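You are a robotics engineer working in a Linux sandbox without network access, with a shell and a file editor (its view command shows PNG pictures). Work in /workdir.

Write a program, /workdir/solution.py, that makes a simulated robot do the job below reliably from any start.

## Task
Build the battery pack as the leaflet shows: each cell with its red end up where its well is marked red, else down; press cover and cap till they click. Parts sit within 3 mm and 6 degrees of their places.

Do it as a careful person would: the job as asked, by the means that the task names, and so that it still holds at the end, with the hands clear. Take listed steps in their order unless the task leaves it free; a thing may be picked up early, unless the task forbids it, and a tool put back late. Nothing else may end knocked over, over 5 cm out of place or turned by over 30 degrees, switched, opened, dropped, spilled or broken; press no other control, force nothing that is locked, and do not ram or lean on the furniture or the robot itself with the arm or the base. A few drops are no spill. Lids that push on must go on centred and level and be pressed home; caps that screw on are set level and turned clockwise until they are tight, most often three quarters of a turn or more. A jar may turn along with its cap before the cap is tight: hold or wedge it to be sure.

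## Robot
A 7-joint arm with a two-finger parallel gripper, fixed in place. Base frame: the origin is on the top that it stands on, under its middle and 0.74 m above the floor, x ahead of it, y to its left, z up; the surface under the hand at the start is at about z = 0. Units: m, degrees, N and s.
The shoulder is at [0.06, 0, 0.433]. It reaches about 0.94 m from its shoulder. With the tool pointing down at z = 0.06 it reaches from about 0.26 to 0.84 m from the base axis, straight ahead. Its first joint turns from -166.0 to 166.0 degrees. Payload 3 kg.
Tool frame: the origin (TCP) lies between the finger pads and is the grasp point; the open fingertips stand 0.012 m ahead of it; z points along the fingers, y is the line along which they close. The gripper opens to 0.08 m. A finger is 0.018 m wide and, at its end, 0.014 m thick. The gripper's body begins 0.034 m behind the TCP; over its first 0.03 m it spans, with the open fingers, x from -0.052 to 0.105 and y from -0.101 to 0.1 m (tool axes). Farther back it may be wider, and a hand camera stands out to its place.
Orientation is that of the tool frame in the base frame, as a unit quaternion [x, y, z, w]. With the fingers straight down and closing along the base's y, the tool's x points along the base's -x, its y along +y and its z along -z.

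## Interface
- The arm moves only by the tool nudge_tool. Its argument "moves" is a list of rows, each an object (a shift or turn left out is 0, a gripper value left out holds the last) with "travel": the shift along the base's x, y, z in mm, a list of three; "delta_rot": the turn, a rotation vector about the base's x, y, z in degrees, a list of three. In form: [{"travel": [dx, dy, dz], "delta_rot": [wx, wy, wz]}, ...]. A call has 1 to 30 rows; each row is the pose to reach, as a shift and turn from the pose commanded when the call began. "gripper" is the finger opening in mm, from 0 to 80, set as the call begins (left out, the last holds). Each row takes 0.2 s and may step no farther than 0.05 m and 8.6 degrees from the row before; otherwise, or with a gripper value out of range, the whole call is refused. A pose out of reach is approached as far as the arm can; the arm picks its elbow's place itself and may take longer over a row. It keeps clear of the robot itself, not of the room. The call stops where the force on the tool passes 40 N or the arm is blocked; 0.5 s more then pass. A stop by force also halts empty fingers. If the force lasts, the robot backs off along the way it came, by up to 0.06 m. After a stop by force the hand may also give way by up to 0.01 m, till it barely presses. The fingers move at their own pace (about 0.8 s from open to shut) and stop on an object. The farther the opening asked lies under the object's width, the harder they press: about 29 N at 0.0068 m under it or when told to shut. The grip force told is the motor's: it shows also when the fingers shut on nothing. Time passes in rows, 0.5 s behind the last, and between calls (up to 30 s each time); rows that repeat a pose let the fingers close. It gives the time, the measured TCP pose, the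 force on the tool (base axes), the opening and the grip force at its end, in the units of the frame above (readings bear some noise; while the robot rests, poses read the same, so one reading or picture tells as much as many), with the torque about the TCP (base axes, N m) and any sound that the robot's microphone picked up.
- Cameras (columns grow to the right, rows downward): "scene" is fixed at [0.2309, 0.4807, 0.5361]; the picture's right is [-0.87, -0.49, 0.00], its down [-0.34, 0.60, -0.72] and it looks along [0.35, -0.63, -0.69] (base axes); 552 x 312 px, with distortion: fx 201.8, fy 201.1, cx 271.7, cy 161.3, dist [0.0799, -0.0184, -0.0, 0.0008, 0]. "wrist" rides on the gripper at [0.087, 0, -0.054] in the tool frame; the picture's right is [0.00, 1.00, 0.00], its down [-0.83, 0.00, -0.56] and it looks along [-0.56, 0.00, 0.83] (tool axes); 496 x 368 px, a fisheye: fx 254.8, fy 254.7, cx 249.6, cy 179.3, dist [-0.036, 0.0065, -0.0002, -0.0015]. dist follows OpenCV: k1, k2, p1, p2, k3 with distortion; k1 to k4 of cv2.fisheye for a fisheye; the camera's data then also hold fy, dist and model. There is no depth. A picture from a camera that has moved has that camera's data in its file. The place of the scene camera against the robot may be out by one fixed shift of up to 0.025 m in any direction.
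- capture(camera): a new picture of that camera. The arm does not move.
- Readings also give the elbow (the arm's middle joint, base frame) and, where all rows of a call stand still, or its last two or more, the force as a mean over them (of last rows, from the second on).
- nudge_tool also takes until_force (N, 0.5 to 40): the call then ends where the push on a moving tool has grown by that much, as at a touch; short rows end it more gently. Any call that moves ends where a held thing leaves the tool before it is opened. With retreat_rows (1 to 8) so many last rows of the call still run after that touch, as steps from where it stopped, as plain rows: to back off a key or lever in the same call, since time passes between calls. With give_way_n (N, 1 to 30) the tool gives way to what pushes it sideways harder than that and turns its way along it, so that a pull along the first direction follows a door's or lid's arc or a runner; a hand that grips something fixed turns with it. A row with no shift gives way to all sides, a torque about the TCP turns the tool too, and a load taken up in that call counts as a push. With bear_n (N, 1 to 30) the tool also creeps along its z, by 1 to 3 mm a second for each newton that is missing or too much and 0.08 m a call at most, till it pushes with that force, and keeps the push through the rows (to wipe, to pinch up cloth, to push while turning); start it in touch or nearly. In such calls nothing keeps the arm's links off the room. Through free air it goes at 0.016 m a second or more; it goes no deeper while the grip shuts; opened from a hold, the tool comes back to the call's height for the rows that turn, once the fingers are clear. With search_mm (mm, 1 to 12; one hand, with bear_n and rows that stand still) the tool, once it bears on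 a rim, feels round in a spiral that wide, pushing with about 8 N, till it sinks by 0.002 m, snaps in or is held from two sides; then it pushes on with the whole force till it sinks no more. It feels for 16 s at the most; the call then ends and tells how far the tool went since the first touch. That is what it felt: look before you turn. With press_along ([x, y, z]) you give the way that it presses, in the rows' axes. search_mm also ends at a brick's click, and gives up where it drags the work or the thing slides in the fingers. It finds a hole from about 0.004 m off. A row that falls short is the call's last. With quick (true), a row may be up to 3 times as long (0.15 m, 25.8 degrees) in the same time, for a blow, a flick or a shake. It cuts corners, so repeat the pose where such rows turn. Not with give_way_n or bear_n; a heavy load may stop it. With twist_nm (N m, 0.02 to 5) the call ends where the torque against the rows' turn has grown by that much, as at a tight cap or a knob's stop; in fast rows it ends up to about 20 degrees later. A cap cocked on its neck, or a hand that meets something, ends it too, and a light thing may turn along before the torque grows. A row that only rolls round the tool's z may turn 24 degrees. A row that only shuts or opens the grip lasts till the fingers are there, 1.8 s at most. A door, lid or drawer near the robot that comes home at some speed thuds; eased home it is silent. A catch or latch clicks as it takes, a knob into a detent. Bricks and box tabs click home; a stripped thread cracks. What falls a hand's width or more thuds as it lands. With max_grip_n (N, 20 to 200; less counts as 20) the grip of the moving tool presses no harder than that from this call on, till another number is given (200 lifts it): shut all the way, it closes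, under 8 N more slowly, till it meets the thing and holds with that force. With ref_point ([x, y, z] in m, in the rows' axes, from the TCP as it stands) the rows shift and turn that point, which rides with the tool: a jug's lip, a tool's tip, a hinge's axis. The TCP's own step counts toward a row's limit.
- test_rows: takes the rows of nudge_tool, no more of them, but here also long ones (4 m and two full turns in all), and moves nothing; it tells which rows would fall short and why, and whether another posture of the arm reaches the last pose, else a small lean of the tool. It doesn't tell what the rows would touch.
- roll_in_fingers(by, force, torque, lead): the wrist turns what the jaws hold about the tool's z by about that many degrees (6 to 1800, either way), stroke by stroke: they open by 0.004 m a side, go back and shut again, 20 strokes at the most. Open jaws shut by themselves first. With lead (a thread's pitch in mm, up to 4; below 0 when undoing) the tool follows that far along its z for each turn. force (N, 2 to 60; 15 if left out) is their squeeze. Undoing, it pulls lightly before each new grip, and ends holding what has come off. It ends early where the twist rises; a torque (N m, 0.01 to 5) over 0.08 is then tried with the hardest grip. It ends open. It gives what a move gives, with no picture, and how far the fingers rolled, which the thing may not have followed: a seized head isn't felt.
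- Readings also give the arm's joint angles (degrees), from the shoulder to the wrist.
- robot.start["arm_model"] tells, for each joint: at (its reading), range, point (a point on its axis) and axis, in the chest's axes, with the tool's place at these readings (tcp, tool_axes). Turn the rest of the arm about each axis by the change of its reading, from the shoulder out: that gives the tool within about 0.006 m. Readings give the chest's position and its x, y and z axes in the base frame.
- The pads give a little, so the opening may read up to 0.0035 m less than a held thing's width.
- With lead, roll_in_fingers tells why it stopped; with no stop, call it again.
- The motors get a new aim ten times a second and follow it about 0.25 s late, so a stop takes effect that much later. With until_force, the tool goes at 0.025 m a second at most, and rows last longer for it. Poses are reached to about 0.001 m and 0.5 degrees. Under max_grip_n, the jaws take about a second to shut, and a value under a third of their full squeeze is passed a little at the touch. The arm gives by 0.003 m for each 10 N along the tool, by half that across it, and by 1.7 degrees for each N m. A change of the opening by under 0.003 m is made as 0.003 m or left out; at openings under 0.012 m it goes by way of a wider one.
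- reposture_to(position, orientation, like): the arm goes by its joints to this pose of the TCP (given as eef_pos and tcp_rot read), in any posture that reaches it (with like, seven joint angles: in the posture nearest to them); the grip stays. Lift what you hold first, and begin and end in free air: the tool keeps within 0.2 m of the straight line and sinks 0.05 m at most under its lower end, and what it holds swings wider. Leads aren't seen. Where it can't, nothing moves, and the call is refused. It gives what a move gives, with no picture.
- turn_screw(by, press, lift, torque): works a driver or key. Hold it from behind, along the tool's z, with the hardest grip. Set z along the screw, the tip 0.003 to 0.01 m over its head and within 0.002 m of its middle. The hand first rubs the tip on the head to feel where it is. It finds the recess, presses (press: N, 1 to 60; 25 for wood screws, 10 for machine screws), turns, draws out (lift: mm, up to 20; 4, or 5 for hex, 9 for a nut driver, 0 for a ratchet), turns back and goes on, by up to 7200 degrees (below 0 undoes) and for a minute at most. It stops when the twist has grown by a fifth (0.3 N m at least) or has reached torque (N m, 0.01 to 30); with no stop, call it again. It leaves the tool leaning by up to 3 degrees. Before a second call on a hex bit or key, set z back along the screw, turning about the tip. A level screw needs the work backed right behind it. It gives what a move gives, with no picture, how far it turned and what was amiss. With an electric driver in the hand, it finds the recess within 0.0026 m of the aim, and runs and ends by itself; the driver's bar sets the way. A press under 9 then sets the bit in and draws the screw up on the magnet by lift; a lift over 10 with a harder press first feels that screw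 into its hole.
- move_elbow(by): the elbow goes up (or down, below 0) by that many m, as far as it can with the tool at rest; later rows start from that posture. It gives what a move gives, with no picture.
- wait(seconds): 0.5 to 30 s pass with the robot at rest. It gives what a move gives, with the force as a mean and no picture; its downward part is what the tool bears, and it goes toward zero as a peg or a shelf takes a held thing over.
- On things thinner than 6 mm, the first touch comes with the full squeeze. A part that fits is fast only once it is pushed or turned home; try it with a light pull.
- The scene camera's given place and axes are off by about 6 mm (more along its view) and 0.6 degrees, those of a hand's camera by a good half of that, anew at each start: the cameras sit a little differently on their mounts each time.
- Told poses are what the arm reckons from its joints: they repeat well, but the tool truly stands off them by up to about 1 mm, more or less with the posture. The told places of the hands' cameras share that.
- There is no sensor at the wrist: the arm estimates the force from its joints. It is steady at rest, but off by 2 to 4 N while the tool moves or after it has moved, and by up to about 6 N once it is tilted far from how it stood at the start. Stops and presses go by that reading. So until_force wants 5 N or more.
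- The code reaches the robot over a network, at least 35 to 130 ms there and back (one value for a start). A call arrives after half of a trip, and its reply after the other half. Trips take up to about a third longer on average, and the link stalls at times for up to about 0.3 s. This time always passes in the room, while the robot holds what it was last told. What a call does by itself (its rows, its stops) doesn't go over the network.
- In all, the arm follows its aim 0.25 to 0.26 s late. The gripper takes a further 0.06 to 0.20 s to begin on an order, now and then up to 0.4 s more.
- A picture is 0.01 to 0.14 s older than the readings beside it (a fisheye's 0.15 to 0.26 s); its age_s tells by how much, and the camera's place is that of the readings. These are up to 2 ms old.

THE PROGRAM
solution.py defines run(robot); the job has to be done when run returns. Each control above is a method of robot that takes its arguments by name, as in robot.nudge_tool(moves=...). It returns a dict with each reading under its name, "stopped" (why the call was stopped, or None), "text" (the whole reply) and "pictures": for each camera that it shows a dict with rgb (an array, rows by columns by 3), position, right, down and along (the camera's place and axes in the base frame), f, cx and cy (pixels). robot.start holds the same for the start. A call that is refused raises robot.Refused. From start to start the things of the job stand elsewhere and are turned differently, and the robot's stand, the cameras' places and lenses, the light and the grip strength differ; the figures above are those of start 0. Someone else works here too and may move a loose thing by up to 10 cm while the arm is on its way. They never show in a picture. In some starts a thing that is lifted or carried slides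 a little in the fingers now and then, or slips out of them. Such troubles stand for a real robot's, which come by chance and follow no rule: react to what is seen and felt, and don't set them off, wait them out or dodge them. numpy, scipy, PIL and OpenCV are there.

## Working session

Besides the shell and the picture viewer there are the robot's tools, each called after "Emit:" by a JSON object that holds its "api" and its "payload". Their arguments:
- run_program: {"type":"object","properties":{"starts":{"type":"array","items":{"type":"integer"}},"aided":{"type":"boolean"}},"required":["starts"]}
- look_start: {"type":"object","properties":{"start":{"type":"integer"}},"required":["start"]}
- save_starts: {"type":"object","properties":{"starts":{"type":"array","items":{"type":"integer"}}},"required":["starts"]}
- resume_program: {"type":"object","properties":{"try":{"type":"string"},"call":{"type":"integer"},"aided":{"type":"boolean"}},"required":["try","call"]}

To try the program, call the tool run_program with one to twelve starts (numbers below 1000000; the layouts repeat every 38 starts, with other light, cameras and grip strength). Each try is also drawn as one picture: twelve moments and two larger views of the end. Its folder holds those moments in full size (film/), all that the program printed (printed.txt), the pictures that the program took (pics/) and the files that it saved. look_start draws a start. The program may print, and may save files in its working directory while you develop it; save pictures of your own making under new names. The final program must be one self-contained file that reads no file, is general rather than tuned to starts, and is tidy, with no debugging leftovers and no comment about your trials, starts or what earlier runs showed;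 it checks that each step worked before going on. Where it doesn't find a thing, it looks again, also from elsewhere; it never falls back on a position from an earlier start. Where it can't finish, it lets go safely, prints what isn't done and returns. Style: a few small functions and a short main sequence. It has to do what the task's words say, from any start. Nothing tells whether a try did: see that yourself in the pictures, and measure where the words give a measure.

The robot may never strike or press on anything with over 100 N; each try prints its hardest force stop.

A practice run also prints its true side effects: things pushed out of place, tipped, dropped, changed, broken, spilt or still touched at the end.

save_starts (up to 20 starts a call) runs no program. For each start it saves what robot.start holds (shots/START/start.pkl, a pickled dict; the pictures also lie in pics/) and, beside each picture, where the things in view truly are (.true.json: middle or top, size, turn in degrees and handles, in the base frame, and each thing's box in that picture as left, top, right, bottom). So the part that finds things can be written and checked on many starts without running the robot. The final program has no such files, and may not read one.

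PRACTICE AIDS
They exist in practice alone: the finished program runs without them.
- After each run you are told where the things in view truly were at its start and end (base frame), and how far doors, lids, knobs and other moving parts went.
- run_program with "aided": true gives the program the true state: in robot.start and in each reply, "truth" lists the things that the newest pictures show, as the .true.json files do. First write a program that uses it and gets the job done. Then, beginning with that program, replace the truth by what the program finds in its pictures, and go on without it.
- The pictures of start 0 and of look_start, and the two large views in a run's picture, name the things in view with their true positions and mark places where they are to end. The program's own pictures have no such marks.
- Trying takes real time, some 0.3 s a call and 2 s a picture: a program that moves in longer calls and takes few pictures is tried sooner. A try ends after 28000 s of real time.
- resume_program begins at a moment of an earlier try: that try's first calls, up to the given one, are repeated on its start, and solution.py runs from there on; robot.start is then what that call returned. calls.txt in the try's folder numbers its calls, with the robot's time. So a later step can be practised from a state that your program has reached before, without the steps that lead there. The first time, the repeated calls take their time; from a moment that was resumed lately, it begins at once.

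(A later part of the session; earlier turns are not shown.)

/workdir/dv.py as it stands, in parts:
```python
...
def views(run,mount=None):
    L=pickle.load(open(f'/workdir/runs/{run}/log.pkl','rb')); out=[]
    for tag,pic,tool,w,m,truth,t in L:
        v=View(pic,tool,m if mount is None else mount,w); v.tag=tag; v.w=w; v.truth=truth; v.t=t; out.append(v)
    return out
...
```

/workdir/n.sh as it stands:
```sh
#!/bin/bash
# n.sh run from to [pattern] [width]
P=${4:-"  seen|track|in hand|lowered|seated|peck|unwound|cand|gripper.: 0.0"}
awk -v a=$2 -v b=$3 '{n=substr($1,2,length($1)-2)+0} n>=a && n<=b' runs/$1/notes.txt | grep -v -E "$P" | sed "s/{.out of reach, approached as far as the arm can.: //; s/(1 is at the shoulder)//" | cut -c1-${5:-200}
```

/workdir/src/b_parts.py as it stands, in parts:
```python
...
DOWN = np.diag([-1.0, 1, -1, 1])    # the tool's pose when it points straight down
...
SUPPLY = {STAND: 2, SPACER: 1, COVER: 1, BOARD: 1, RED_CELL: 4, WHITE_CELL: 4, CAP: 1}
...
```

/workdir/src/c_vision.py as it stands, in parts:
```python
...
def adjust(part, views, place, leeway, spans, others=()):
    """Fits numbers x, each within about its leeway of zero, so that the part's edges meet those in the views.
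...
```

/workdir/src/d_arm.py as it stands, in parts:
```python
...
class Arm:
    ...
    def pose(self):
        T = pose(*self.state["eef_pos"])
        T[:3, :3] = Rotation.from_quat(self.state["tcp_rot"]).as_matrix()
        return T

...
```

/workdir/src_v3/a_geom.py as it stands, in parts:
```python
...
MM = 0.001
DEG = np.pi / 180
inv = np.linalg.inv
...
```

```bash
cd /workdir; cat src/f_job.py; cat src/dev.py; cat src/x_drop.py
```

```text
# ---------------------------------------------------------------- taking a part

HAND_POINTS = np.r_[lattice(HAND, 0.012), lattice(WRIST, 0.04)]


def strain(tool, opening, solids):
    """How much a tool pose is to be avoided: for want of room, for its lean, or for nearing the joints' limits."""
    lean = tilt(tool @ DOWN)
    if lean > 65 * DEG:
        return np.inf
    solids = [(middle, half) for middle, half in solids if apart(middle, tool) < 0.16 + 0.2 * lean + norm(half)]
    body, tips = (gap(apply(tool, points), solids) for points in (HAND_POINTS, lattice(fingers(opening), 0.004)))
    bearing, twist = polar(tool)[[1, 3]]
    elbow = slack(at_least(raised(tool, 0.05), 0.13))[0]
    wrist = slack(tool)[1] - max(0, tool[:2, 2] @ [np.cos(bearing), np.sin(bearing)])
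    return (4 * max(0, 1 - body / 0.012) ** 2 + 4 * max(0, 1 - tips / 0.0025) ** 2 + lean / (20 * DEG)
            + 0.2 * abs(twist) + (twist / (140 * DEG)) ** 16 + min(0, elbow / 0.018) ** 2 + max(0, 2.5 - wrist / (5 * DEG)) ** 2)


def shaded(arm, part, T, tool):
    """The share of a part that the plinth hides from the hand's camera."""
    return hidden(apply(T, lattice(part.solids, 1)), (tool @ arm.mount)[:3, 3], PLINTH).mean()


def plan(arm, bench, part, T, grasps, seats):
    """The easiest way to take a part from T to one of some seats: the grasp, T turned to suit it, and the seat."""
    def taking(at, grasp):
        tool = at @ grasp.tool
        return (grasp.cost + strain(tool, grasp.width + 0.016, solids) + 4 * shaded(arm, part, at, raised(tool, 0.022))
                + 1.5 * sum(norm(tool - tried) < 0.05 for tried in arm.tried))

    def righting(seat):
        """What it will still take to stand a cell up that is put down like that."""
        if 45 * DEG < tilt(seat) < 135 * DEG:
            return 6 + min(11, *(taking(seat, grasp) for grasp in SLANTED))
        return 30 * tilt(seat) / np.pi

    solids, starts = [TABLE] + BASE + solids_of(bench.others(part, T)), part.turned(T)
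    take = np.array([[taking(start, grasp) for start in starts] for grasp in grasps])
    put = np.array([[strain(seat @ grasp.tool, grasp.width + 0.004, solids) for seat in seats] for grasp in grasps])
    detour = np.array([righting(seat) for seat in seats])
    ninf = np.isinf(take).sum(), np.isinf(put).sum()  #D
    arm.unwind()
    while (costs := take.min(1)[:, None] + put).min() < 25:
        best, seat = np.unravel_index(np.where(costs < 25, costs + detour, np.inf).argmin(), costs.shape)
        grasp, start = grasps[best], take[best].argmin()
        if not arm.reaches(starts[start] @ grasp.tool, 0.15):
            take[best, start] = np.inf
        elif not arm.reaches(seats[seat] @ grasp.tool, 0.17):
            put[best, seat] = np.inf
        else:
            note("  plan", part.name, fmt(starts[start]), "grasp", fmt(grasp.tool @ DOWN), "cost", take[best, start], put[best, seat], "unreached", np.isinf(take).sum() - ninf[0], np.isinf(put).sum() - ninf[1], "twists", np.round([polar(P @ grasp.tool)[3] / DEG for P in (starts[start], seats[seat])]))  #D
            return grasp, starts[start], seats[seat]
    raise Setback(f"the hand can't get at the {part.name}")


def approach(arm, bench, part, T, grasp):
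    """Brings the open hand close over a part, and sees that it is still there, with room round it. Gives its pose."""
    def crowding():
        return strain(T @ grasp.tool, grasp.width + 0.016, solids_of(bench.others(part, T)))

    planned = crowding()
    bench.cross(raised(T @ grasp.tool, 0.08), gripper=min(80, grasp.width / MM + 18))
    bench.observe([arm.look()], T, 0.16)
    T = bench.recall(part, T)
    if crowding() > planned + 3:
        raise Setback(f"something is in the way of the {part.name}")
    arm.move(raised(T @ grasp.tool, 0.022), until_force=10)
    if shaded(arm, part, T, arm.pose) > 0.6:
        return T
    seen, match = bench.measure(part, T, [arm.look()])
    note("  near", fmt(seen), match)  #D
    if match < 0.4 or apart(seen, T) > 0.005:
        raise bench.lose(part, T)
    return seen


def pick(arm, bench, part, T, grasp):
    """Grips a part, and measures how it lies in the fingers."""
    arm.tried.append(T @ grasp.tool)
    T = approach(arm, bench, part, T, grasp)
    tool = T @ grasp.tool
    if not arm.attempt(tool, tool, until_force=8) and arm.pose[2, 3] > tool[2, 3] + 0.003:
        raise Setback(f"the hand met something over the {part.name}")
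    arm.grip(0)
    if abs(arm.opening - grasp.width) > 0.004:
        arm.grip(max(arm.opening, grasp.width) + 0.012)
        raise bench.lose(part, T)
    seen, match = bench.measure(part, T, [arm.look()], (4, 3, 2, 2))
    note("  gripped", fmt(inv(grasp.tool) @ inv(seen) @ arm.pose), match)  #D
    bench.forget(part, T)
    arm.load, arm.held = part, inv(arm.pose) @ (seen if match > 0.4 else T)


def check_hold(arm, bench):
    """Sees whether the held part has slid or turned between the pads, and notes how it lies now. Gives the view."""
    def slid(x):
        return pose(x[0], x[3], x[1], 0, x[2]) @ arm.held

    view = arm.look()
    (_, before), (x, after) = (
        adjust(arm.load, [view], lambda x, _: inv(arm.mount) @ slid(x), leeway, spans, solids_of(bench.pack))
        for leeway, spans in (([2e-5, 2e-5, 5e-4, 5e-4], (2, 2)), ([0.01, 0.01, 0.2, 5e-4], (16, 12, 8, 6, 4, 3, 2, 2))))
    note("  in hand", np.round(x / [MM, MM, DEG, MM], 1), before, after, "SLID" if after > before + 0.15 else "")  #D
    if after > before + 0.15:
        arm.held = slid(x)
    return view


# ---------------------------------------------------------------- placing a part

def set_down(arm, bench, spot):
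    """Puts the held part on the table."""
    bench.cross(spot @ inv(arm.held))
    check_hold(arm, bench)
    arm.move(raised(spot @ inv(arm.held), 0.008), until_force=10)
    arm.attempt(raised(arm.aim, -0.02), until_force=6)
    part = arm.load
    arm.release()
    bench.loose.append((part, spot))
    bench.observe([arm.look()], spot, 0.1)


def enter(arm, bench, seat):
    """Feels for the way in by light touches, each at the shift and turn that are likeliest after the misses so far."""
    part, length = arm.load, arm.load.solids[0][1][0] if arm.load.turns else 0
    spots = np.mgrid[-3:3.1:0.25, -3:3.1:0.25, -1.2:1.3:0.4].reshape(3, -1).T * [MM, MM, DEG]
    prior = odds = np.exp(-norm(spots[:, :2] @ arm.pose[:2, :3] / [1.4 * MM, 0.8 * MM, 1.4 * MM], axis=1) ** 2
                          - (spots[:, 2] / (0.7 * DEG)) ** 2)
    for touch in range(1, 31):
        held, (x, y, yaw) = arm.held, spots[odds.argmax()]
        goal = pose(x, y, part.entry) @ seat @ pose(yaw=yaw) @ inv(held)
        arm.home_in(raised(goal, 0.0025))
        sank = arm.attempt(raised(goal, -0.005), until_force=6) or arm.pose[2, 3] < goal[2, 3] - 0.003
        shift, turn = (arm.pose @ held - seat)[:2, 3], numbers(inv(seat) @ arm.pose @ held)[3]
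        note("  peck", (spots[odds.argmax()] / [MM, MM, DEG]).round(1), ((arm.pose @ held - seat)[:3, 3] / MM).round(1), turn / DEG, sank)  #D
        misfit = np.hypot(norm(spots[:, :2] - shift, axis=1), length * (spots[:, 2] - turn))
        odds = odds * (1 - 0.9 * np.exp(-(misfit / (0.8 * MM)) ** 4))
        if (sank and part.turns) or touch % 5 == 0:
            check_hold(arm, bench)
        if sank and tilt(arm.pose @ arm.held) < 2 * DEG:
            return
        if sank or arm.held is not held:
            odds = prior
            arm.move(raised(arm.aim, 0.012))
    raise Setback(f"the {part.name} did not go in")


def press(arm, clicks):
    """Pushes straight down until there has been a click more than that."""
    for force in (12, 20, 30, 30):
        if arm.clicks == clicks:
            arm.attempt(*[arm.aim] * 8, bear_n=force, press_along=[0, 0, -1])
    if arm.clicks == clicks:
        raise Setback(f"the {arm.load.name} did not click")


def insert(arm, bench, guide, offset):
    """Lowers the held part onto its seat, which lies at an offset from a part of the pack, and sees where it is then."""
    part, clicks = arm.load, arm.clicks
    bench.cross(bench.seat(guide, offset) @ inv(arm.held))
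    view = check_hold(arm, bench)
    bench.track(guide, view, moved(view.tool @ arm.held, part.solids))
    seat = bench.seat(guide, offset)
    arm.move(raised(seat @ inv(arm.held), part.entry + 0.007), until_force=10)
    enter(arm, bench, seat)
    arm.attempt(raised(arm.aim, (seat @ inv(arm.held) - arm.aim)[2, 3] + part.drop - MM), until_force=6)
    note("  lowered", fmt(inv(seat) @ arm.pose @ arm.held))  #D
    if part.clicks:
        press(arm, clicks)
    arm.release()
    view = arm.look()
    T, match = bench.measure(part, seat, [view], loosely=part.turns > 0)
    note("  seated", fmt(inv(seat) @ T), match)  #D
    seen = match > 0.4 and on_seat(part, T, seat)
    if not seen and not part.clicks:
        raise Setback(f"the {part.name} is not in its place")
    bench.loose.append((part, T if seen else seat))
    bench.track(guide, view, moved(seat, part.solids))


# ---------------------------------------------------------------- the job

def put_aside(arm, bench):
    """Lifts the hand, and sets down what it holds: on a clear spot or, if it can't get to one, right below."""
    arm.attempt(raised(arm.aim, 0.04))
    if arm.load:
        solids = [TABLE] + BASE + solids_of(bench.others())
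        with contextlib.suppress(Setback):
            set_down(arm, bench, min(bench.clear_spots(arm.load), key=lambda spot:
                                     strain(spot @ inv(arm.held), arm.opening, solids) + tilt(spot) / (10 * DEG)))
    if arm.load:
        arm.attempt(raised(arm.aim, -arm.aim[2, 3]), until_force=6)
        arm.release()


def advance(arm, bench, part, guide, offset):
    """Takes a part of that kind a step nearer to its seat: a cell that fell over is righted, all else is put in."""
    T = bench.find(part)
    if not part.turns and tilt(T) > 35 * DEG:
        grasp, T, spot = plan(arm, bench, part, T, TUMBLING, bench.clear_spots(part))
        pick(arm, bench, part, T, grasp)
        set_down(arm, bench, spot)
    else:
        over = pose(z=part.drop)
        grasp, T, seat = plan(arm, bench, part, T, part.grasps, part.turned(bench.seat(guide, over @ offset)))
        pick(arm, bench, part, T, grasp)
        insert(arm, bench, guide, inv(bench.seat(guide, over)) @ seat)


def install(arm, bench, part, guide, offsets):
    """Fills the seats that lie at some offsets from a part of the pack. After a setback, it looks again and goes on."""
    trouble, arm.tried, clicks, patience = None, [], arm.clicks, 8
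    for _ in range(50):
        try:
            if trouble is not None:
                put_aside(arm, bench)
                bench.look_around(trouble)
                trouble = None
            if not part.clicks or arm.clicks > clicks:
                offsets = [offset for offset in offsets if not bench.adopt(part, bench.seat(guide, offset))]
            if not offsets:
                return
            note("==", part.name, fmt(offsets[0])[:3])  #D
            advance(arm, bench, part, guide, offsets[0])
            patience = 8
        except Setback as setback:
            note("SETBACK", setback, fmt(arm.pose))  #D
            if not patience:
                raise
            print(f"Trying again, as {setback}.")
            trouble, patience = arm.pose if trouble is None else trouble, patience - 1
    raise Setback(f"the {part.name} could not be put in")


def steps(red_wells):
    """The leaflet's steps: a kind of part, the part that guides it, and its seats as seen from that part."""
    wells = {RED_CELL: red_wells, WHITE_CELL: [well for well in WELLS if well not in red_wells]}
    return [(SPACER, CASE, [pose(z=FLOOR)]),
            *((cell, SPACER, [pose(x * MM, y * MM) for x, y in wells[cell]]) for cell in wells),
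            (BOARD, SPACER, [pose(z=CELL_HEIGHT)]),
            (COVER, SPACER, [pose(z=RIM - FLOOR)]),
            (CAP, COVER, [pose(0.026, 0, 0.0605)])]


def run(robot):
    arm, bench = Arm(robot), None
    try:
        bench = Bench(arm)
        for step in steps(bench.red_wells):
            install(arm, bench, *step)
        print("The battery pack is built.")
    except Setback as setback:
        built = [part for part, _ in bench.pack] if bench else []
        left = [part.name for part, count in SUPPLY.items() if part.grasps and built.count(part) < count]
        print(f"Stopped, as {setback}. Still to be put in: {', '.join(left)}.")
        with contextlib.suppress(Setback):
            put_aside(arm, bench)
    with contextlib.suppress(Setback):
        arm.move(at_least(arm.aim, 0.22))


import pickle, sys, time, warnings
LOG = []
def fmt(T):
    if T is None: return None
    with warnings.catch_warnings():
        warnings.simplefilter('ignore'); n = numbers(T)
    return np.r_[n[:3] / MM, n[3:] / DEG].round(1).tolist()
def note(*a):
    s = ' '.join('%.2f' % v if isinstance(v, (float, np.floating)) else str(v) for v in a)
    TEXT.append('[%d] ' % len(LOG) + s)
TEXT = []
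_look = Arm.look
def look(self):
    r = self.robot.capture(camera="wrist"); pic = r["pictures"]["wrist"]
    LOG.append((sys._getframe(1).f_code.co_name, pic, self.pose, self.opening, self.mount, r.get('truth'), self.state['time']))
    return View(pic, self.pose, self.mount, self.opening)
Arm.look = look
_attempt = Arm.attempt
SKIP = ('stopped','text','time','eef_pos','tcp_rot','wrist_force','wrist_torque','gripper_width','finger_force','joint angles','elbow','chest position','chest axes','truth','pictures',"joints allow a turn about the tool's z of")
def attempt(self, *goals, **o):
    ok = _attempt(self, *goals, **o); s = self.state
    extra = {k: v for k, v in s.items() if k not in SKIP and 'mean' not in k and not k.startswith('stopped')}
    err = (self.pose - goals[-1])[:3, 3] / MM
    why = (s['stopped'] or '').split(': ', 1)[-1].replace("the force on the tool changed by as much as was asked; the commanded pose now lies on the row's line, as far along as the tool got", 'TOUCH')
    if (why and (why != 'TOUCH' or sys._getframe(1).f_code.co_name != 'enter')) or extra or 'bear_n' in o or o.get('gripper') == 0 or norm(err) > 2.5:
        note('   mv t=%.0f' % s['time'], o, 'err', err.round(1), why[:150], extra or '', 'F', s['wrist_force'], 'w', round(s['gripper_width'] / MM, 1), s['finger_force'])
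    return ok
Arm.attempt = attempt
_run = run
def run(robot):
    t = time.process_time()
    try: _run(robot)
    except Exception:
        import traceback; note(traceback.format_exc()); print(traceback.format_exc().splitlines()[-1])
    finally:
        note('cpu', time.process_time() - t)
        pickle.dump(LOG, open('log.pkl', 'wb')); open('notes.txt', 'w').write('\n'.join(TEXT) + '\n')
import random
RNG = random.Random()
_cross = Bench.cross
def cross(self, goal, **options):
    arm = self.arm
    if arm.load and sys._getframe(1).f_code.co_name == 'insert' and RNG.random() < (0.4 if not arm.load.turns else OTHERS) and cross.count < 3:
        cross.count += 1
        height = max(0.087 + arm.aim[2, 3], goal[2, 3] + 0.07)
        way = arm.path(crossing(arm.aim, goal, height), 0.6)
        k = RNG.randrange(4, len(way) + 1)
        arm.attempt(*way[:k])
        name, arm.load = arm.load.name, None
        arm.state = arm.robot.nudge_tool(moves=arm.rows([arm.aim] * 3), gripper=80)
        note('DROP', name, k, len(way), fmt(arm.pose)[:3])
        raise Setback('it was dropped')
    return _cross(self, goal, **options)
cross.count = 0
OTHERS = 0.0
Bench.cross = cross
```

```bash
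cd /workdir; cat t34.py; cat t22.py; cat t21.py; cat dv.py; cat show.py; cat brief.py; ls runs | tail -30
```

```text
from t22 import *
V=views('031_start8')
def tr(v,name): return [t for t in v.truth if name in t['name']] if v.truth else None
for i in (86,87,88): 
    v=V[i-1]; t=tr(v,'board')[0]; print(i, (apply(inv(v.tool),np.array(t['middle']))/MM).round(1), {k:t[k] for k in t if k not in('name','box','handles')}, fmt(v.tool))
T,m=fit(BOARD,pose(.1244,.6097,0,-7.6*DEG),[V[85]]); H=inv(V[85].tool)@T; print(fmt(H),m)
for i in (87,88):
  v=V[i-1]; mount=inv(v.tool)@v.camera; res=[]
  for z0 in (0,.004,.008):
    for p0 in (-.1,0,.1):
      def slid(x): return pose(x[0],x[3],x[1]+z0,x[4],x[2]+p0,x[5])@H
      x,m=adjust(BOARD,[v],lambda x,_:inv(mount)@slid(x),[.01,.01,.2,5e-4,.05,.05],(16,12,8,6,4,3,2,2))
      print(i,z0,p0,fmt(slid(x)@inv(H)),round(m,2))
from t21 import *
import dv
exec(open('/workdir/src/f_job.py').read())
def full(run, surveys=(1,5)):
    V,b=setup(run); txt=open(f'runs/{run}/notes.txt').read()
    m=re.search(r'find leaflet (\[.*?\])',txt)
    if m:
        n=eval(m.group(1)); b.fixed=[(LEAFLET,pose(n[0]*MM,n[1]*MM,0,n[3]*DEG))]
    far=[v for v in V if v.tag=='survey'][:4]
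    dv.QUIET=True; b.observe(far,b.case,.5); dv.QUIET=False; b.bounds=[T[:2,3] for _,T in b.loose]
    return V,b
class FakeArm:
    def __init__(s,v): s.mount=inv(v.tool)@v.camera; s.tried=[]
    def unwind(s): pass
    def reaches(s,*a): return True
if __name__=='__main__':
    V,b=full('023_start6')
    b.loose=[(k,T) for k,T in b.loose if k is not SPACER and not (k is RED_CELL and apart(T,pose(.425,.29))<.01)]
    b.search(V[18:21],pose(.425,.2477),.2)
    for k,T in b.loose: print(k.name,fmt(T))
    T=b.find(RED_CELL); part=RED_CELL
    solids=[TABLE]+PLINTH+solids_of(b.others(part,T))
    for g in SLANTED+OVERHEAD:
        out=[]
        for s in part.turned(T):
            tool=s@g.tool
            out.append((round(strain(tool,g.width+.016,solids),1),round(gap(apply(tool,HAND_POINTS),solids)/MM),round(gap(apply(tool,lattice(fingers(g.width+.016),.004)),solids)/MM),round(polar(tool)[3]/DEG)))
        print(g.width,[out[i] for i in (0,1,11)])
from dv import *
import re
def setup(run):
    V=views(run); b=Bench.__new__(Bench); b.loose=[]; b.fixed=[]; b.doubted=[]
    txt=open(f'runs/{run}/notes.txt').read()
    n=eval(re.search(r'calib \[.*?\] (\[.*?\])',txt).group(1)); b.case=pose(*np.array(n[:3])*MM,n[3]*DEG); b.pack=[(CASE,b.case),(SPACER,raised(b.case,FLOOR))]
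    M=inv(V[-1].tool)@V[-1].camera
    for v in V: v.camera=v.tool@M
    return V,b
if __name__=='__main__':
    V,b=setup('018_start17')
    vs=V[23:26]
    for T,sc in scan(LYING,vs,pose(.5,-.27,.011),.2,4): print(fmt(T),sc)
    T0=scan(LYING,vs,pose(.519,-.284,.011),.02,1)[0][0]
    ims=[]
    for part in (RED_CELL,WHITE_CELL):
        T,m=b.measure(part,T0@LAID[part],vs,(12,8,6,4,3,2,2),True); print(part.name,fmt(T),m)
        for v in vs:
            u=v.pixels(apply(inv(v.camera),T0[:3,3])); ims.append(draw(v,[(part,T)],6,(u[0]-45,u[1]-45,u[0]+45,u[1]+45)))
    mont(ims,3)
    vs=V[40:43]; print([(fmt(T),s) for T,s in scan(RED_CELL,vs,pose(.348,-.277),.03,1)]); print(b.measure(RED_CELL,pose(.348,-.277),vs)[1]); b.observe(vs,pose(.348,-.277),.2)
import sys,pickle,time
QUIET=False
for f in ('a_geom','b_parts','c_vision','d_arm','e_bench'): exec(open(f'/workdir/src/{f}.py').read())
from m2 import mont
def fmt(T,k=1): n=numbers(T); return np.r_[n[:3]/MM,n[3:]/DEG].round(k).tolist()
NOM=np.eye(4); NOM[:3,:3]=Rotation.from_matrix(np.array([[0,1,0],[-0.8264,0,-0.5631],[-0.5631,0,0.8264]]).T).as_matrix(); NOM[:3,3]=.087,0,-.054
def views(run,mount=None):
    L=pickle.load(open(f'/workdir/runs/{run}/log.pkl','rb')); out=[]
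    for tag,pic,tool,w,m,truth,t in L:
        v=View(pic,tool,m if mount is None else mount,w); v.tag=tag; v.w=w; v.truth=truth; v.t=t; out.append(v)
    return out
def startview(s):
    d=pickle.load(open(f'/workdir/shots/{s}/start.pkl','rb')); T=pose(*d['eef_pos']); T[:3,:3]=Rotation.from_quat(d['tcp_rot']).as_matrix()
    return View(d['pictures']['wrist'],T,NOM,.08)
def draw(v,items=(),sc=2,crop=None):
    im=cv2.resize(v.lens['rgb'][:,:,::-1],None,fx=sc,fy=sc,interpolation=cv2.INTER_CUBIC)
    for part,T in items:
        o=part.outline((inv(T)@v.camera)[:3,3]); P=apply(T,o[:,0]); P=P[v.shows(P,moved(T,part.solids))]
        for u in v.pixels(apply(inv(v.camera),P)): cv2.circle(im,tuple(((u+.5)*sc-.5).round().astype(int)),1,(255,255,0),-1)
    if crop: im=im[int(crop[1]*sc):int(crop[3]*sc),int(crop[0]*sc):int(crop[2]*sc)]
    return im
def note(*a): QUIET or print(*['%.2f'%v if isinstance(v,(float,np.floating)) else v for v in a])
from dv import *
run=sys.argv[1]; V=views(run); idx=[int(a) for a in sys.argv[4:]]
mont([draw(V[i-1],[],float(sys.argv[3])) for i in idx],int(sys.argv[2]),labels=[f'{i} {V[i-1].tag}' for i in idx])
import sys,re,glob,numpy as np
for f in sorted(glob.glob(f'runs/{sys.argv[1]}*/notes.txt'),key=lambda f:int(f.split('start')[1].split('/')[0])):
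    pk=[]; out=[]; lo={}
    for l in open(f):
        l=l.rstrip()
        if '] ==' in l: pk.append(0)
        if '  peck' in l: pk[-1]+=1
        m=re.search(r'cost (\S+) (\S+) unreached (\d+) (\d+)',l)
        if m and (float(m.group(1))+float(m.group(2))>5 or int(m.group(3))+int(m.group(4))>0): out.append(l)
        if 'SETBACK' in l or 'Traceback' in l or 'Error' in l or 'out of reach' in l or 'thud' in l: out.append(l)
        m=re.search(r'\]\s+(near|gripped|seated) .*\] (\S+)$',l)
        if m: lo[m.group(1)]=min(lo.get(m.group(1),1),float(m.group(2)))
        m=re.search(r'in hand .*\] (\S+) (\S+)',l)
        if m: lo['hand']=min(lo.get('hand',1),float(m.group(1)))
    print(f.split('/')[1],'pecks',''.join(str(p) if p<10 else '(%d)'%p for p in pk),lo,'unwinds',open(f).read().count('unwound'))
    for l in out[:14]: print('     ',re.sub(r'\s+',' ',l)[:190])
023_start36
023_start37
023_start6
023_start7
023_start8
024_start6
025_start6
026_start1
026_start10
026_start20
026_start3
026_start4
026_start5
027_start20
027_start3
027_start32
027_start6
027_start7
027_start8
028_start32
029_start3
030_start3
031_start12
031_start13
031_start20
031_start3
031_start32
031_start6
031_start7
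031_start8
```

```bash
cd /workdir; sed -i "s/(apply(inv(v.tool),np.array(t\['middle'\]))\/MM).round(1), //" t34.py; python t34.py; ./n.sh 031_start8 82 95 "zzzz" 220
```

```text
86 {'centre': [0.124, 0.61, 0.023], 'size': [0.104, 0.052, 0.046], 'yaw': -7.0, 'tilt': 0, 'foot_top_z': [0.0, 0.046]} [150.3, 605.9, 42.0, -97.4, -0.3, 179.9]
87 {'centre': [0.185, 0.466, 0.103], 'size': [0.104, 0.052, 0.046], 'yaw': 45.0, 'tilt': 4, 'foot_top_z': [0.076, 0.13]} [202.8, 483.5, 128.1, -44.7, -0.1, 179.9]
88 {'centre': [0.187, 0.463, 0.089], 'size': [0.104, 0.052, 0.046], 'yaw': 45.0, 'tilt': 3, 'foot_top_z': [0.063, 0.116]} [204.1, 481.3, 113.8, -44.6, -2.6, 179.7]
[-0.4, 25.9, 42.1, -90.0, 0.1, -179.7] 0.8811475409836066
87 0 -0.1 [23.5, -0.2, -2.9, -2.0, -29.0, 4.0] 0.3
87 0 0 [0.3, 0.1, 4.2, 0.0, -0.9, 3.5] 0.94
87 0 0.1 [0.3, 0.2, 4.2, 0.0, -0.9, 3.5] 0.95
87 0.004 -0.1 [0.3, 0.2, 4.2, 0.0, -0.9, 3.5] 0.94
87 0.004 0 [0.3, 0.1, 4.2, 0.0, -0.9, 3.5] 0.95
87 0.004 0.1 [0.3, 0.2, 4.2, 0.0, -0.9, 3.5] 0.95
87 0.008 -0.1 [0.3, 0.2, 4.2, -0.0, -0.9, 3.5] 0.94
87 0.008 0 [0.3, 0.2, 4.2, 0.0, -0.9, 3.5] 0.95
87 0.008 0.1 [0.3, 0.2, 4.2, 0.0, -0.9, 3.5] 0.94
88 0 -0.1 [0.1, 0.1, 4.0, -0.1, -0.8, 2.6] 0.89
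88 0 0 [0.1, 0.1, 4.0, -0.1, -0.8, 2.6] 0.9
88 0 0.1 [0.1, 0.1, 4.0, -0.1, -0.8, 2.6] 0.91
88 0.004 -0.1 [0.1, 0.1, 4.1, -0.1, -0.8, 2.5] 0.91
88 0.004 0 [0.1, 0.1, 4.0, -0.1, -0.8, 2.6] 0.9
88 0.004 0.1 [0.1, 0.1, 4.1, -0.1, -0.8, 2.6] 0.9
88 0.008 -0.1 [0.2, 0.1, 4.0, -0.1, -0.8, 2.6] 0.9
88 0.008 0 [0.1, 0.1, 4.0, -0.1, -0.8, 2.6] 0.91
88 0.008 0.1 [0.1, 0.1, 4.1, -0.1, -0.8, 2.5] 0.9
[82]   in hand [ 0.5  0.  -1.   0. ] 0.62 0.68 
[82]   track spacer [-0.7, -1.8, 14.3, 0.4] 0.72
[82]   peck [0. 0. 0.] [ 0.   0.2 24.6] 0.11 True
[82]   lowered [0.3, -0.1, 12.5, 0.1, 0.1, -0.2]
[83]   seated [-0.5, -0.1, -0.0, -0.0, 0.0, -0.0] 0.70
[83]   track spacer [-0.6, -1.9, 14.3, 0.4] 0.63
[83] == link board [0.0, 0.0, 43.0]
[83]   plan link board [124.1, 609.3, 0.0, -7.2, 0.0, 0.0] grasp [26.0, 0.0, 42.0, 90.0, 0.0, 0.0] cost 0.15 0.06 unreached 0 0 twists [ 44. -17.]
[84]   seen link board [124.1, 609.3, 0.0, -7.2, 0.0, 0.0] 0.89
[85]   near [124.4, 609.7, 0.0, -7.6, 0.0, 0.0] 0.82
[85]    mv t=502 {'gripper': 0.0} err [ 0.1 -0.4 -0. ]   F [0.2, 0.3, -0.4] w 21.30 27.40
[86]   gripped [0.2, -0.0, 0.0, 0.0, 0.3, -0.1] 0.87
[87]   in hand [-2.4 11.  -2.3 -0.6] 0.03 0.37 SLID
[87]   track spacer [-0.6, -1.8, 14.3, 0.4] 0.76
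[87]   peck [0. 0. 0.] [ 0.1 -0.1  3.4] 0.06 True
[88]   in hand [ 0.1 -2.1  0.7  0.1] 0.27 0.46 SLID
[88]    mv t=510 {'until_force': 6} err [0.7 0.4 3.6] TOUCH  F [-0.3, 0.5, 1.5] w 21.30 27.00
[88]   lowered [0.6, -0.8, 2.6, 0.1, 0.2, -0.7]
[89]   seated [1.4, 3.4, -7.3, 2.4, 3.6, 2.1] 0.30
[89] SETBACK the link board is not in its place [203.6, 481.4, 160.8, -44.6, -2.6, 179.7]
[92]   seen cell stand [323.0, 581.7, -0.0, 55.0, 0.0, 0.0] 0.85
[92]   seen cell stand [227.0, 320.8, 0.0, 33.9, 0.0, 0.0] 0.57
[92]    cand link board [341.7, 565.0, -5.1, 53.8, 24.8, -1.7] 0.54 0.93
[92] == link board [0.0, 0.0, 43.0]
```

```bash
cd /workdir; cat > t35.py <<'EOF'
from t22 import *
import glob
P={p.name:p for p in SUPPLY}
def unf(n): n=np.array(n); return pose(*n[:3]*MM,*n[3:]*DEG)
def holds(run):
    V=views(run); held=None
    for l in open(f'runs/{run}/notes.txt'):
        m=re.match(r'\[(\d+)\]   plan (.*?) \[.*?\] grasp (\[.*?\])',l)
        if m: part=P[m.group(2)]; G=unf(eval(m.group(3)))@DOWN
        m=re.match(r'\[(\d+)\]   gripped (\[.*?\])',l)
        if m: held=inv(G@unf(eval(m.group(2))))
        m=re.match(r'\[(\d+)\]   in hand (.*)',l)
        if m: yield int(m.group(1)),V[int(m.group(1))-1],part,held,m.group(2)
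for run in sorted(glob.glob('runs/02[367]*')+glob.glob('runs/031*')):
    run=run.split('/')[1]
    try: H=list(holds(run))
    except Exception as e: print(run,e); continue
    for i,v,part,held,txt in H:
        mount=inv(v.tool)@v.camera
        def slid(x): return pose(x[0],x[3],x[1],x[4],x[2],x[5])@held
        R=[adjust(part,[v],lambda x,_:inv(mount)@slid(x),lw,sp) for lw,sp in (([2e-5,2e-5,5e-4,5e-4,0,0],(2,2)),([.01,.01,.2,5e-4,0,0],(16,12,8,6,4,3,2,2)),([.01,.01,.2,5e-4,.02,.05],(16,12,8,6,4,3,2,2)))]
        b,a4,a6=[r[1] for r in R]
        if a4>b+.15 or a6>b+.15 or b<.45:
            print(run,i,part.name,'%.2f %.2f %.2f'%(b,a4,a6),np.round(R[1][0]/[MM,MM,DEG,MM,DEG,DEG],1)[:4],np.round(R[2][0]/[MM,MM,DEG,MM,DEG,DEG],1))
EOF
time python t35.py 2>&1 | cut -c1-170
```

```text
023_start0 39 white-up cell 0.63 0.80 0.80 [-0.1  0.1 -0.7 -0.1] [ 0.  -0.  -0.9 -0.  -0.1  0.5]
023_start0 54 white-up cell 0.74 0.90 0.88 [ 0.3 -0.1 -1.1 -0. ] [ 0.3 -0.1 -1.1  0.1 -0.1  0.3]
023_start2 59 link board 0.55 0.80 0.79 [ 0.9 -0.1 -1.  -0. ] [ 0.9 -0.1 -1.  -0.1 -0.  -0.1]
023_start2 60 link board 0.58 0.80 0.38 [ 0.9 -0.1 -0.9 -0. ] [ 16.7 -10.4  -6.5   0.4   0.9  -2.7]
023_start31 15 spacer 0.06 0.85 0.83 [-0.2  6.6  0.2  0.1] [-0.2  6.7  0.2  0.1  0.1  0.1]
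023_start31 45 white-up cell 0.62 0.78 0.78 [ 0.9 -0.7 -0.9  0. ] [ 0.9 -0.8 -0.9  0.   0.1  0.1]
023_start33 64 link board 0.76 0.89 0.93 [ 1.  -0.6 -0.6  0. ] [ 0.7 -0.3 -0.6 -0.1 -0.3 -0.3]
023_start33 65 link board 0.69 0.83 0.85 [ 0.9 -0.6 -0.5 -0. ] [ 0.7 -0.4 -0.5 -0.1 -0.2 -0.2]
023_start33 70 cover 0.63 0.77 0.83 [ 0.1 -0.4  0.   0. ] [ 0.1 -0.4  0.  -0.2  0.1 -0.2]
023_start33 71 cover 0.64 0.77 0.82 [-0.  -0.4  0.1  0. ] [-0.  -0.4  0.1 -0.2  0.  -0.2]
023_start35 29 red-up cell 0.70 0.82 0.86 [ 1.  -0.8 -0.3 -0.1] [ 0.9 -0.7 -0.3  0.   0.1  0.4]
023_start35 49 white-up cell 0.63 0.80 0.78 [ 1.4 -0.9 -0.6 -0.1] [ 1.5 -1.  -0.7 -0.1  0.1  0.1]
023_start35 59 link board 0.69 0.88 0.91 [ 0.9 -0.8 -0.4  0.1] [ 0.6 -0.5 -0.5  0.  -0.4 -0.2]
023_start35 60 link board 0.67 0.81 0.84 [ 0.8 -0.8 -0.4  0.1] [ 0.6 -0.6 -0.4  0.  -0.4 -0.2]
023_start35 65 cover 0.53 0.70 0.81 [ 0.6 -0.7 -0.  -0.1] [ 0.6 -0.8 -0.1  0.2 -0.4 -0. ]
023_start35 66 cover 0.45 0.77 0.79 [ 0.5 -0.7  0.2  0. ] [ 0.5 -0.7  0.1  0.2 -0.4 -0.1]
023_start35 71 cap 0.32 0.49 0.53 [ 0.4 -1.6 -4.6  0. ] [ 1.3 -2.7 -5.3 -0.2  0.  -0.3]
023_start35 72 cap 0.32 0.85 0.82 [ 0.8 -1.1 -0.1 -0.1] [ 0.6 -0.9 -0.3 -0.1  0.6  0.1]
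023_start36 65 link board 0.60 0.74 0.75 [-0.  -0.4  0.6 -0. ] [-0.2 -0.3  0.7 -0.1 -0.2 -0.4]
023_start37 54 white-up cell 0.55 0.76 0.76 [-0.3  0.1 -0.9 -0. ] [-0.2  0.1 -1.  -0.  -0.1 -0. ]
023_start7 19 spacer 0.24 0.84 0.84 [ 0.5 -0.8  3.1 -0. ] [ 0.4 -0.7  3.1 -0.   0.  -0.1]
023_start7 20 spacer 0.25 0.84 0.86 [ 0.3 -0.7  3.   0. ] [ 0.3 -0.7  3.   0.   0.  -0.1]
023_start7 49 white-up cell 0.68 0.83 0.86 [ 0.8 -0.4  0.   0. ] [ 0.9 -0.5  0.1 -0.1  0.1 -0.5]
023_start7 54 white-up cell 0.70 0.90 0.80 [ 0.5 -0.3  0.6 -0.1] [ 0.5 -0.3  0.5 -0.1 -0.1 -0.6]
023_start7 80 cover 0.41 0.50 0.52 [ 0.4 -0.3  0.3  0.2] [ 0.4 -0.3  0.3  0.1  0.1 -0.2]
023_start7 82 cover 0.45 0.65 0.69 [ 0.5 -0.3  0.5  0.2] [ 0.5 -0.2  0.5  0.2  0.3 -0.2]
023_start7 83 cover 0.40 0.65 0.71 [ 0.5 -0.4  0.4  0.2] [ 0.5 -0.3  0.4  0.2  0.4 -0.3]
023_start7 84 cover 0.40 0.65 0.65 [ 0.6 -0.3  0.9  0.2] [ 0.5 -0.3  0.9  0.2  0.4 -0.2]
023_start7 85 cover 0.39 0.68 0.76 [ 0.8 -0.5  0.6  0.2] [ 0.7 -0.4  0.6  0.1  0.4 -0.2]
023_start7 86 cover 0.44 0.64 0.67 [ 0.8 -0.5  0.6  0.2] [ 0.7 -0.5  0.6  0.1  0.4 -0.2]
023_start7 87 cover 0.40 0.70 0.71 [ 0.7 -0.4  0.5  0.2] [ 0.6 -0.4  0.4  0.2  0.5 -0.1]
023_start7 104 cap 0.61 0.96 0.94 [ 0.8 -0.6 -0.4  0. ] [ 0.8 -0.6 -0.4 -0.  -0.  -0.6]
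027_start20 44 white-up cell 0.59 0.60 0.76 [ 1.7 -1.3 -0.9 -0.4] [ 0.3  0.  -0.   0.   0.1  0.9]
027_start3 78 white-up cell 0.39 0.51 0.51 [ 1.2 -1.1 -1.8 -0.2] [ 1.2 -1.1 -1.8 -0.2  0.1  0. ]
027_start3 89 white-up cell 0.57 0.81 0.81 [ 1.4 -0.8  0.1  0.2] [ 1.3 -0.7  0.3  0.1  0.3 -0.5]
027_start3 94 white-up cell 0.35 0.48 0.58 [ 1.9 -1.8 -3.2 -0.3] [ 1.8 -1.8 -2.8  0.1 -0.2  1.3]
027_start6 25 red-up cell 0.54 0.65 0.73 [ 1.5 -1.9  4.2 -0.3] [ 1.5 -1.9  4.2 -0.2 -0.4  0.7]
027_start6 30 red-up cell 0.41 0.43 0.55 [ 0.5 -0.1  1.5  0.1] [ 3.5 -2.7 -5.8  0.1 -0.3 -0. ]
027_start6 58 red-up cell 0.41 0.53 0.55 [ 0.8 -0.4 -4.2 -0. ] [ 0.9 -0.5 -4.3  0.  -0.1  0.1]
027_start6 81 red-up cell 0.37 0.53 0.56 [-0.5  1.5 -0.4 -0.1] [ 2.4 -1.8 -4.3 -0.2  0.1 -0.4]
027_start7 49 red-up cell 0.58 0.72 0.79 [ 2.4 -1.8 -0.9 -0.1] [ 2.1 -1.7 -0.6 -0.4  0.1 -0.6]
027_start8 30 red-up cell 0.25 0.77 0.88 [-4.1  6.  12.5 -0.2] [-3.7  6.6 18.  -0.2 -0.1  0.5]
027_start8 54 red-up cell 0.22 0.81 0.84 [ 1.1  2.1 -0.2 -0.1] [ 1.2  2.1 -0.4 -0.1  0.2  0.2]
031_start12 41 red-up cell 0.55 0.79 0.84 [ 2.  -1.5 -0.8 -0. ] [ 2.  -1.5 -0.8 -0.1  0.2 -0.1]
031_start12 56 white-up cell 0.63 0.80 0.77 [ 1.6 -1.1 -0.9 -0.1] [ 1.6 -1.1 -0.9 -0.2  0.1 -0.2]
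031_start12 83 cover 0.58 0.80 0.82 [ 0.9 -0.8 -0.2 -0.2] [ 0.8 -0.6 -0.  -0.3  0.2 -0.2]
031_start12 84 cover 0.46 0.79 0.82 [ 1.2 -1.1 -0.2 -0.3] [ 1.2 -1.1 -0.1 -0.3  0.2 -0. ]
031_start12 90 cap 0.74 0.92 0.92 [ 0.5 -0.3 -0.1 -0. ] [ 0.5 -0.3 -0.1 -0.   0.1 -0. ]
031_start13 52 red-up cell 0.52 0.73 0.75 [-0.3 -0.4 -3.4  0.1] [ 0.4 -1.3 -4.5 -0.2  0.4 -0.2]
031_start13 72 white-up cell 0.53 0.65 0.71 [ 0.4 -0.3 -0.9 -0.3] [ 0.6 -0.4 -1.1 -0.1  0.1  0.6]
031_start13 88 link board 0.65 0.74 0.81 [ 0.6 -0.9  0.1 -0. ] [ 0.1 -0.1 -0.4 -0.1 -0.5 -0.5]
031_start13 93 cover 0.20 0.84 0.86 [ 0.3  2.4 -2.5 -0. ] [ 0.3  2.4 -2.5  0.   0.   0.1]
031_start13 94 cover 0.23 0.83 0.83 [ 0.3  2.3 -2.   0.1] [ 0.3  2.3 -2.   0.1  0.1  0. ]
031_start13 100 cap 0.85 1.00 1.00 [-0.   0.1  1.1  0.1] [ 0.1  0.   0.6 -0.  -0.1 -0.7]
031_start20 83 cover 0.63 0.70 0.82 [-0.3 -0.1  0.5 -0. ] [-0.  -0.3  0.3 -0.3  0.3 -0.1]
031_start3 45 white-up cell 0.36 0.57 0.58 [0.1 0.1 5.3 0.1] [ 0.2  0.1  4.5  0.1 -0.4  0. ]
031_start3 51 white-up cell 0.34 0.69 0.70 [-1.2 -0.3  5.9  0.1] [-1.  -0.3  5.8  0.   0.1 -0.5]
031_start3 70 white-up cell 0.38 0.56 0.59 [-0.   0.4 -1.9 -0.3] [-0.3  0.6 -1.8  0.1 -0.2  1.1]
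031_start32 36 red-up cell 0.50 0.65 0.71 [-0.9  0.8  0.6  0.3] [-1.1  1.   1.6 -0.   0.2 -1. ]
031_start32 52 red-up cell 0.44 0.62 0.73 [0.6 0.  1.2 0.7] [ 0.1 -0.   5.2  0.8  0.3  1.1]
031_start32 80 white-up cell 0.41 0.87 0.87 [0.8 0.1 0.1 0. ] [ 0.6  0.2  0.  -0.  -0.1 -0.7]
031_start6 57 white-up cell 0.16 0.53 0.71 [0.5 2.2 0.7 0.2] [ 0.3  2.5  1.4 -0.2  1.8  0.9]
031_start6 67 white-up cell 0.22 0.59 0.65 [ 1.8 -0.  -5.6  0.1] [ 1.8  0.  -5.5 -0.   0.  -0.4]
031_start6 105 white-up cell 0.55 0.73 0.74 [-1.3  0.8  1.8 -0.2] [  1.1   0.7 -20.1  -0.2   0.4  -1.5]
031_start6 130 white-up cell 0.43 0.72 0.68 [-0.6 -0.  -4.5 -0.2] [-0.   0.1 -9.7 -0.2 -0.1 -0.4]
031_start6 161 cover 0.52 0.77 0.79 [ 0.2 -0.6  0.  -0.2] [ 0.1 -0.4  0.2 -0.2  0.2 -0.1]
031_start6 162 cover 0.49 0.83 0.84 [ 0.4 -0.8  0.  -0.3] [ 0.6 -0.9  0.1 -0.3  0.3  0. ]
031_start6 168 cap 0.60 0.75 0.81 [ 2.1 -2.1 -3.6 -0.2] [ 2.2 -2.2 -3.1 -0.1  0.2  0.7]
031_start7 15 spacer 0.35 0.89 0.89 [-0.2 -0.2  2.6  0.1] [-0.2 -0.2  2.6  0.1  0.1 -0.2]
031_start7 16 spacer 0.44 0.81 0.82 [-0.1 -0.2  2.4  0.1] [-0.1 -0.2  2.4  0.1  0.  -0.2]
031_start7 46 white-up cell 0.76 0.91 0.89 [ 0.7 -0.4  0.6 -0. ] [ 0.5 -0.3  0.4 -0.1 -0.2 -0.9]
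031_start7 61 link board 0.68 0.92 0.95 [ 0.9 -0.3 -0.4 -0. ] [ 0.9 -0.3 -0.4 -0.  -0.   0. ]
031_start7 62 link board 0.73 0.90 0.85 [ 0.5 -0.  -0.5  0.1] [ 0.6 -0.1 -0.4  0.   0.1 -0.2]
031_start7 68 cover 0.55 0.70 0.73 [ 0.4 -0.2  0.2  0.2] [ 0.4 -0.2  0.1  0.1 -0.1 -0.2]
031_start7 69 cover 0.54 0.66 0.72 [ 0.6 -0.2  0.2  0.2] [ 0.5 -0.2  0.3  0.1  0.1 -0.3]
031_start7 70 cover 0.60 0.72 0.75 [ 0.4 -0.2  0.3  0.2] [ 0.4 -0.2  0.3  0.1  0.  -0.3]
031_start7 73 cover 0.64 0.75 0.80 [ 0.3 -0.3  0.2  0.3] [ 0.4 -0.3  0.1  0.2  0.2 -0.3]
031_start7 84 cover 0.61 0.65 0.82 [ 0.5 -0.6 -0.3 -0. ] [-0.  -0.1  0.1 -0.1  0.1 -0.5]
031_start7 85 cover 0.62 0.65 0.83 [ 0.5 -0.5 -0.3 -0. ] [-0.  -0.1  0.1 -0.1  0.1 -0.5]
031_start8 51 white-up cell 0.41 0.71 0.68 [-0.7  0.4 10.7 -0. ] [-0.3  0.3  6.2 -0.1  0.4 -0.3]
031_start8 87 link board 0.03 0.37 0.95 [-2.3 11.1 -2.4 -0.6] [ 0.4  4.2 -1.   0.2 -0.   3.5]
031_start8 88 link board 0.04 0.44 0.90 [-2.2  9.1 -1.7 -0.4] [ 0.2  4.  -0.9  0.1 -0.1  2.6]
real	0m16.751s
user	0m15.106s
sys	0m1.621s
```

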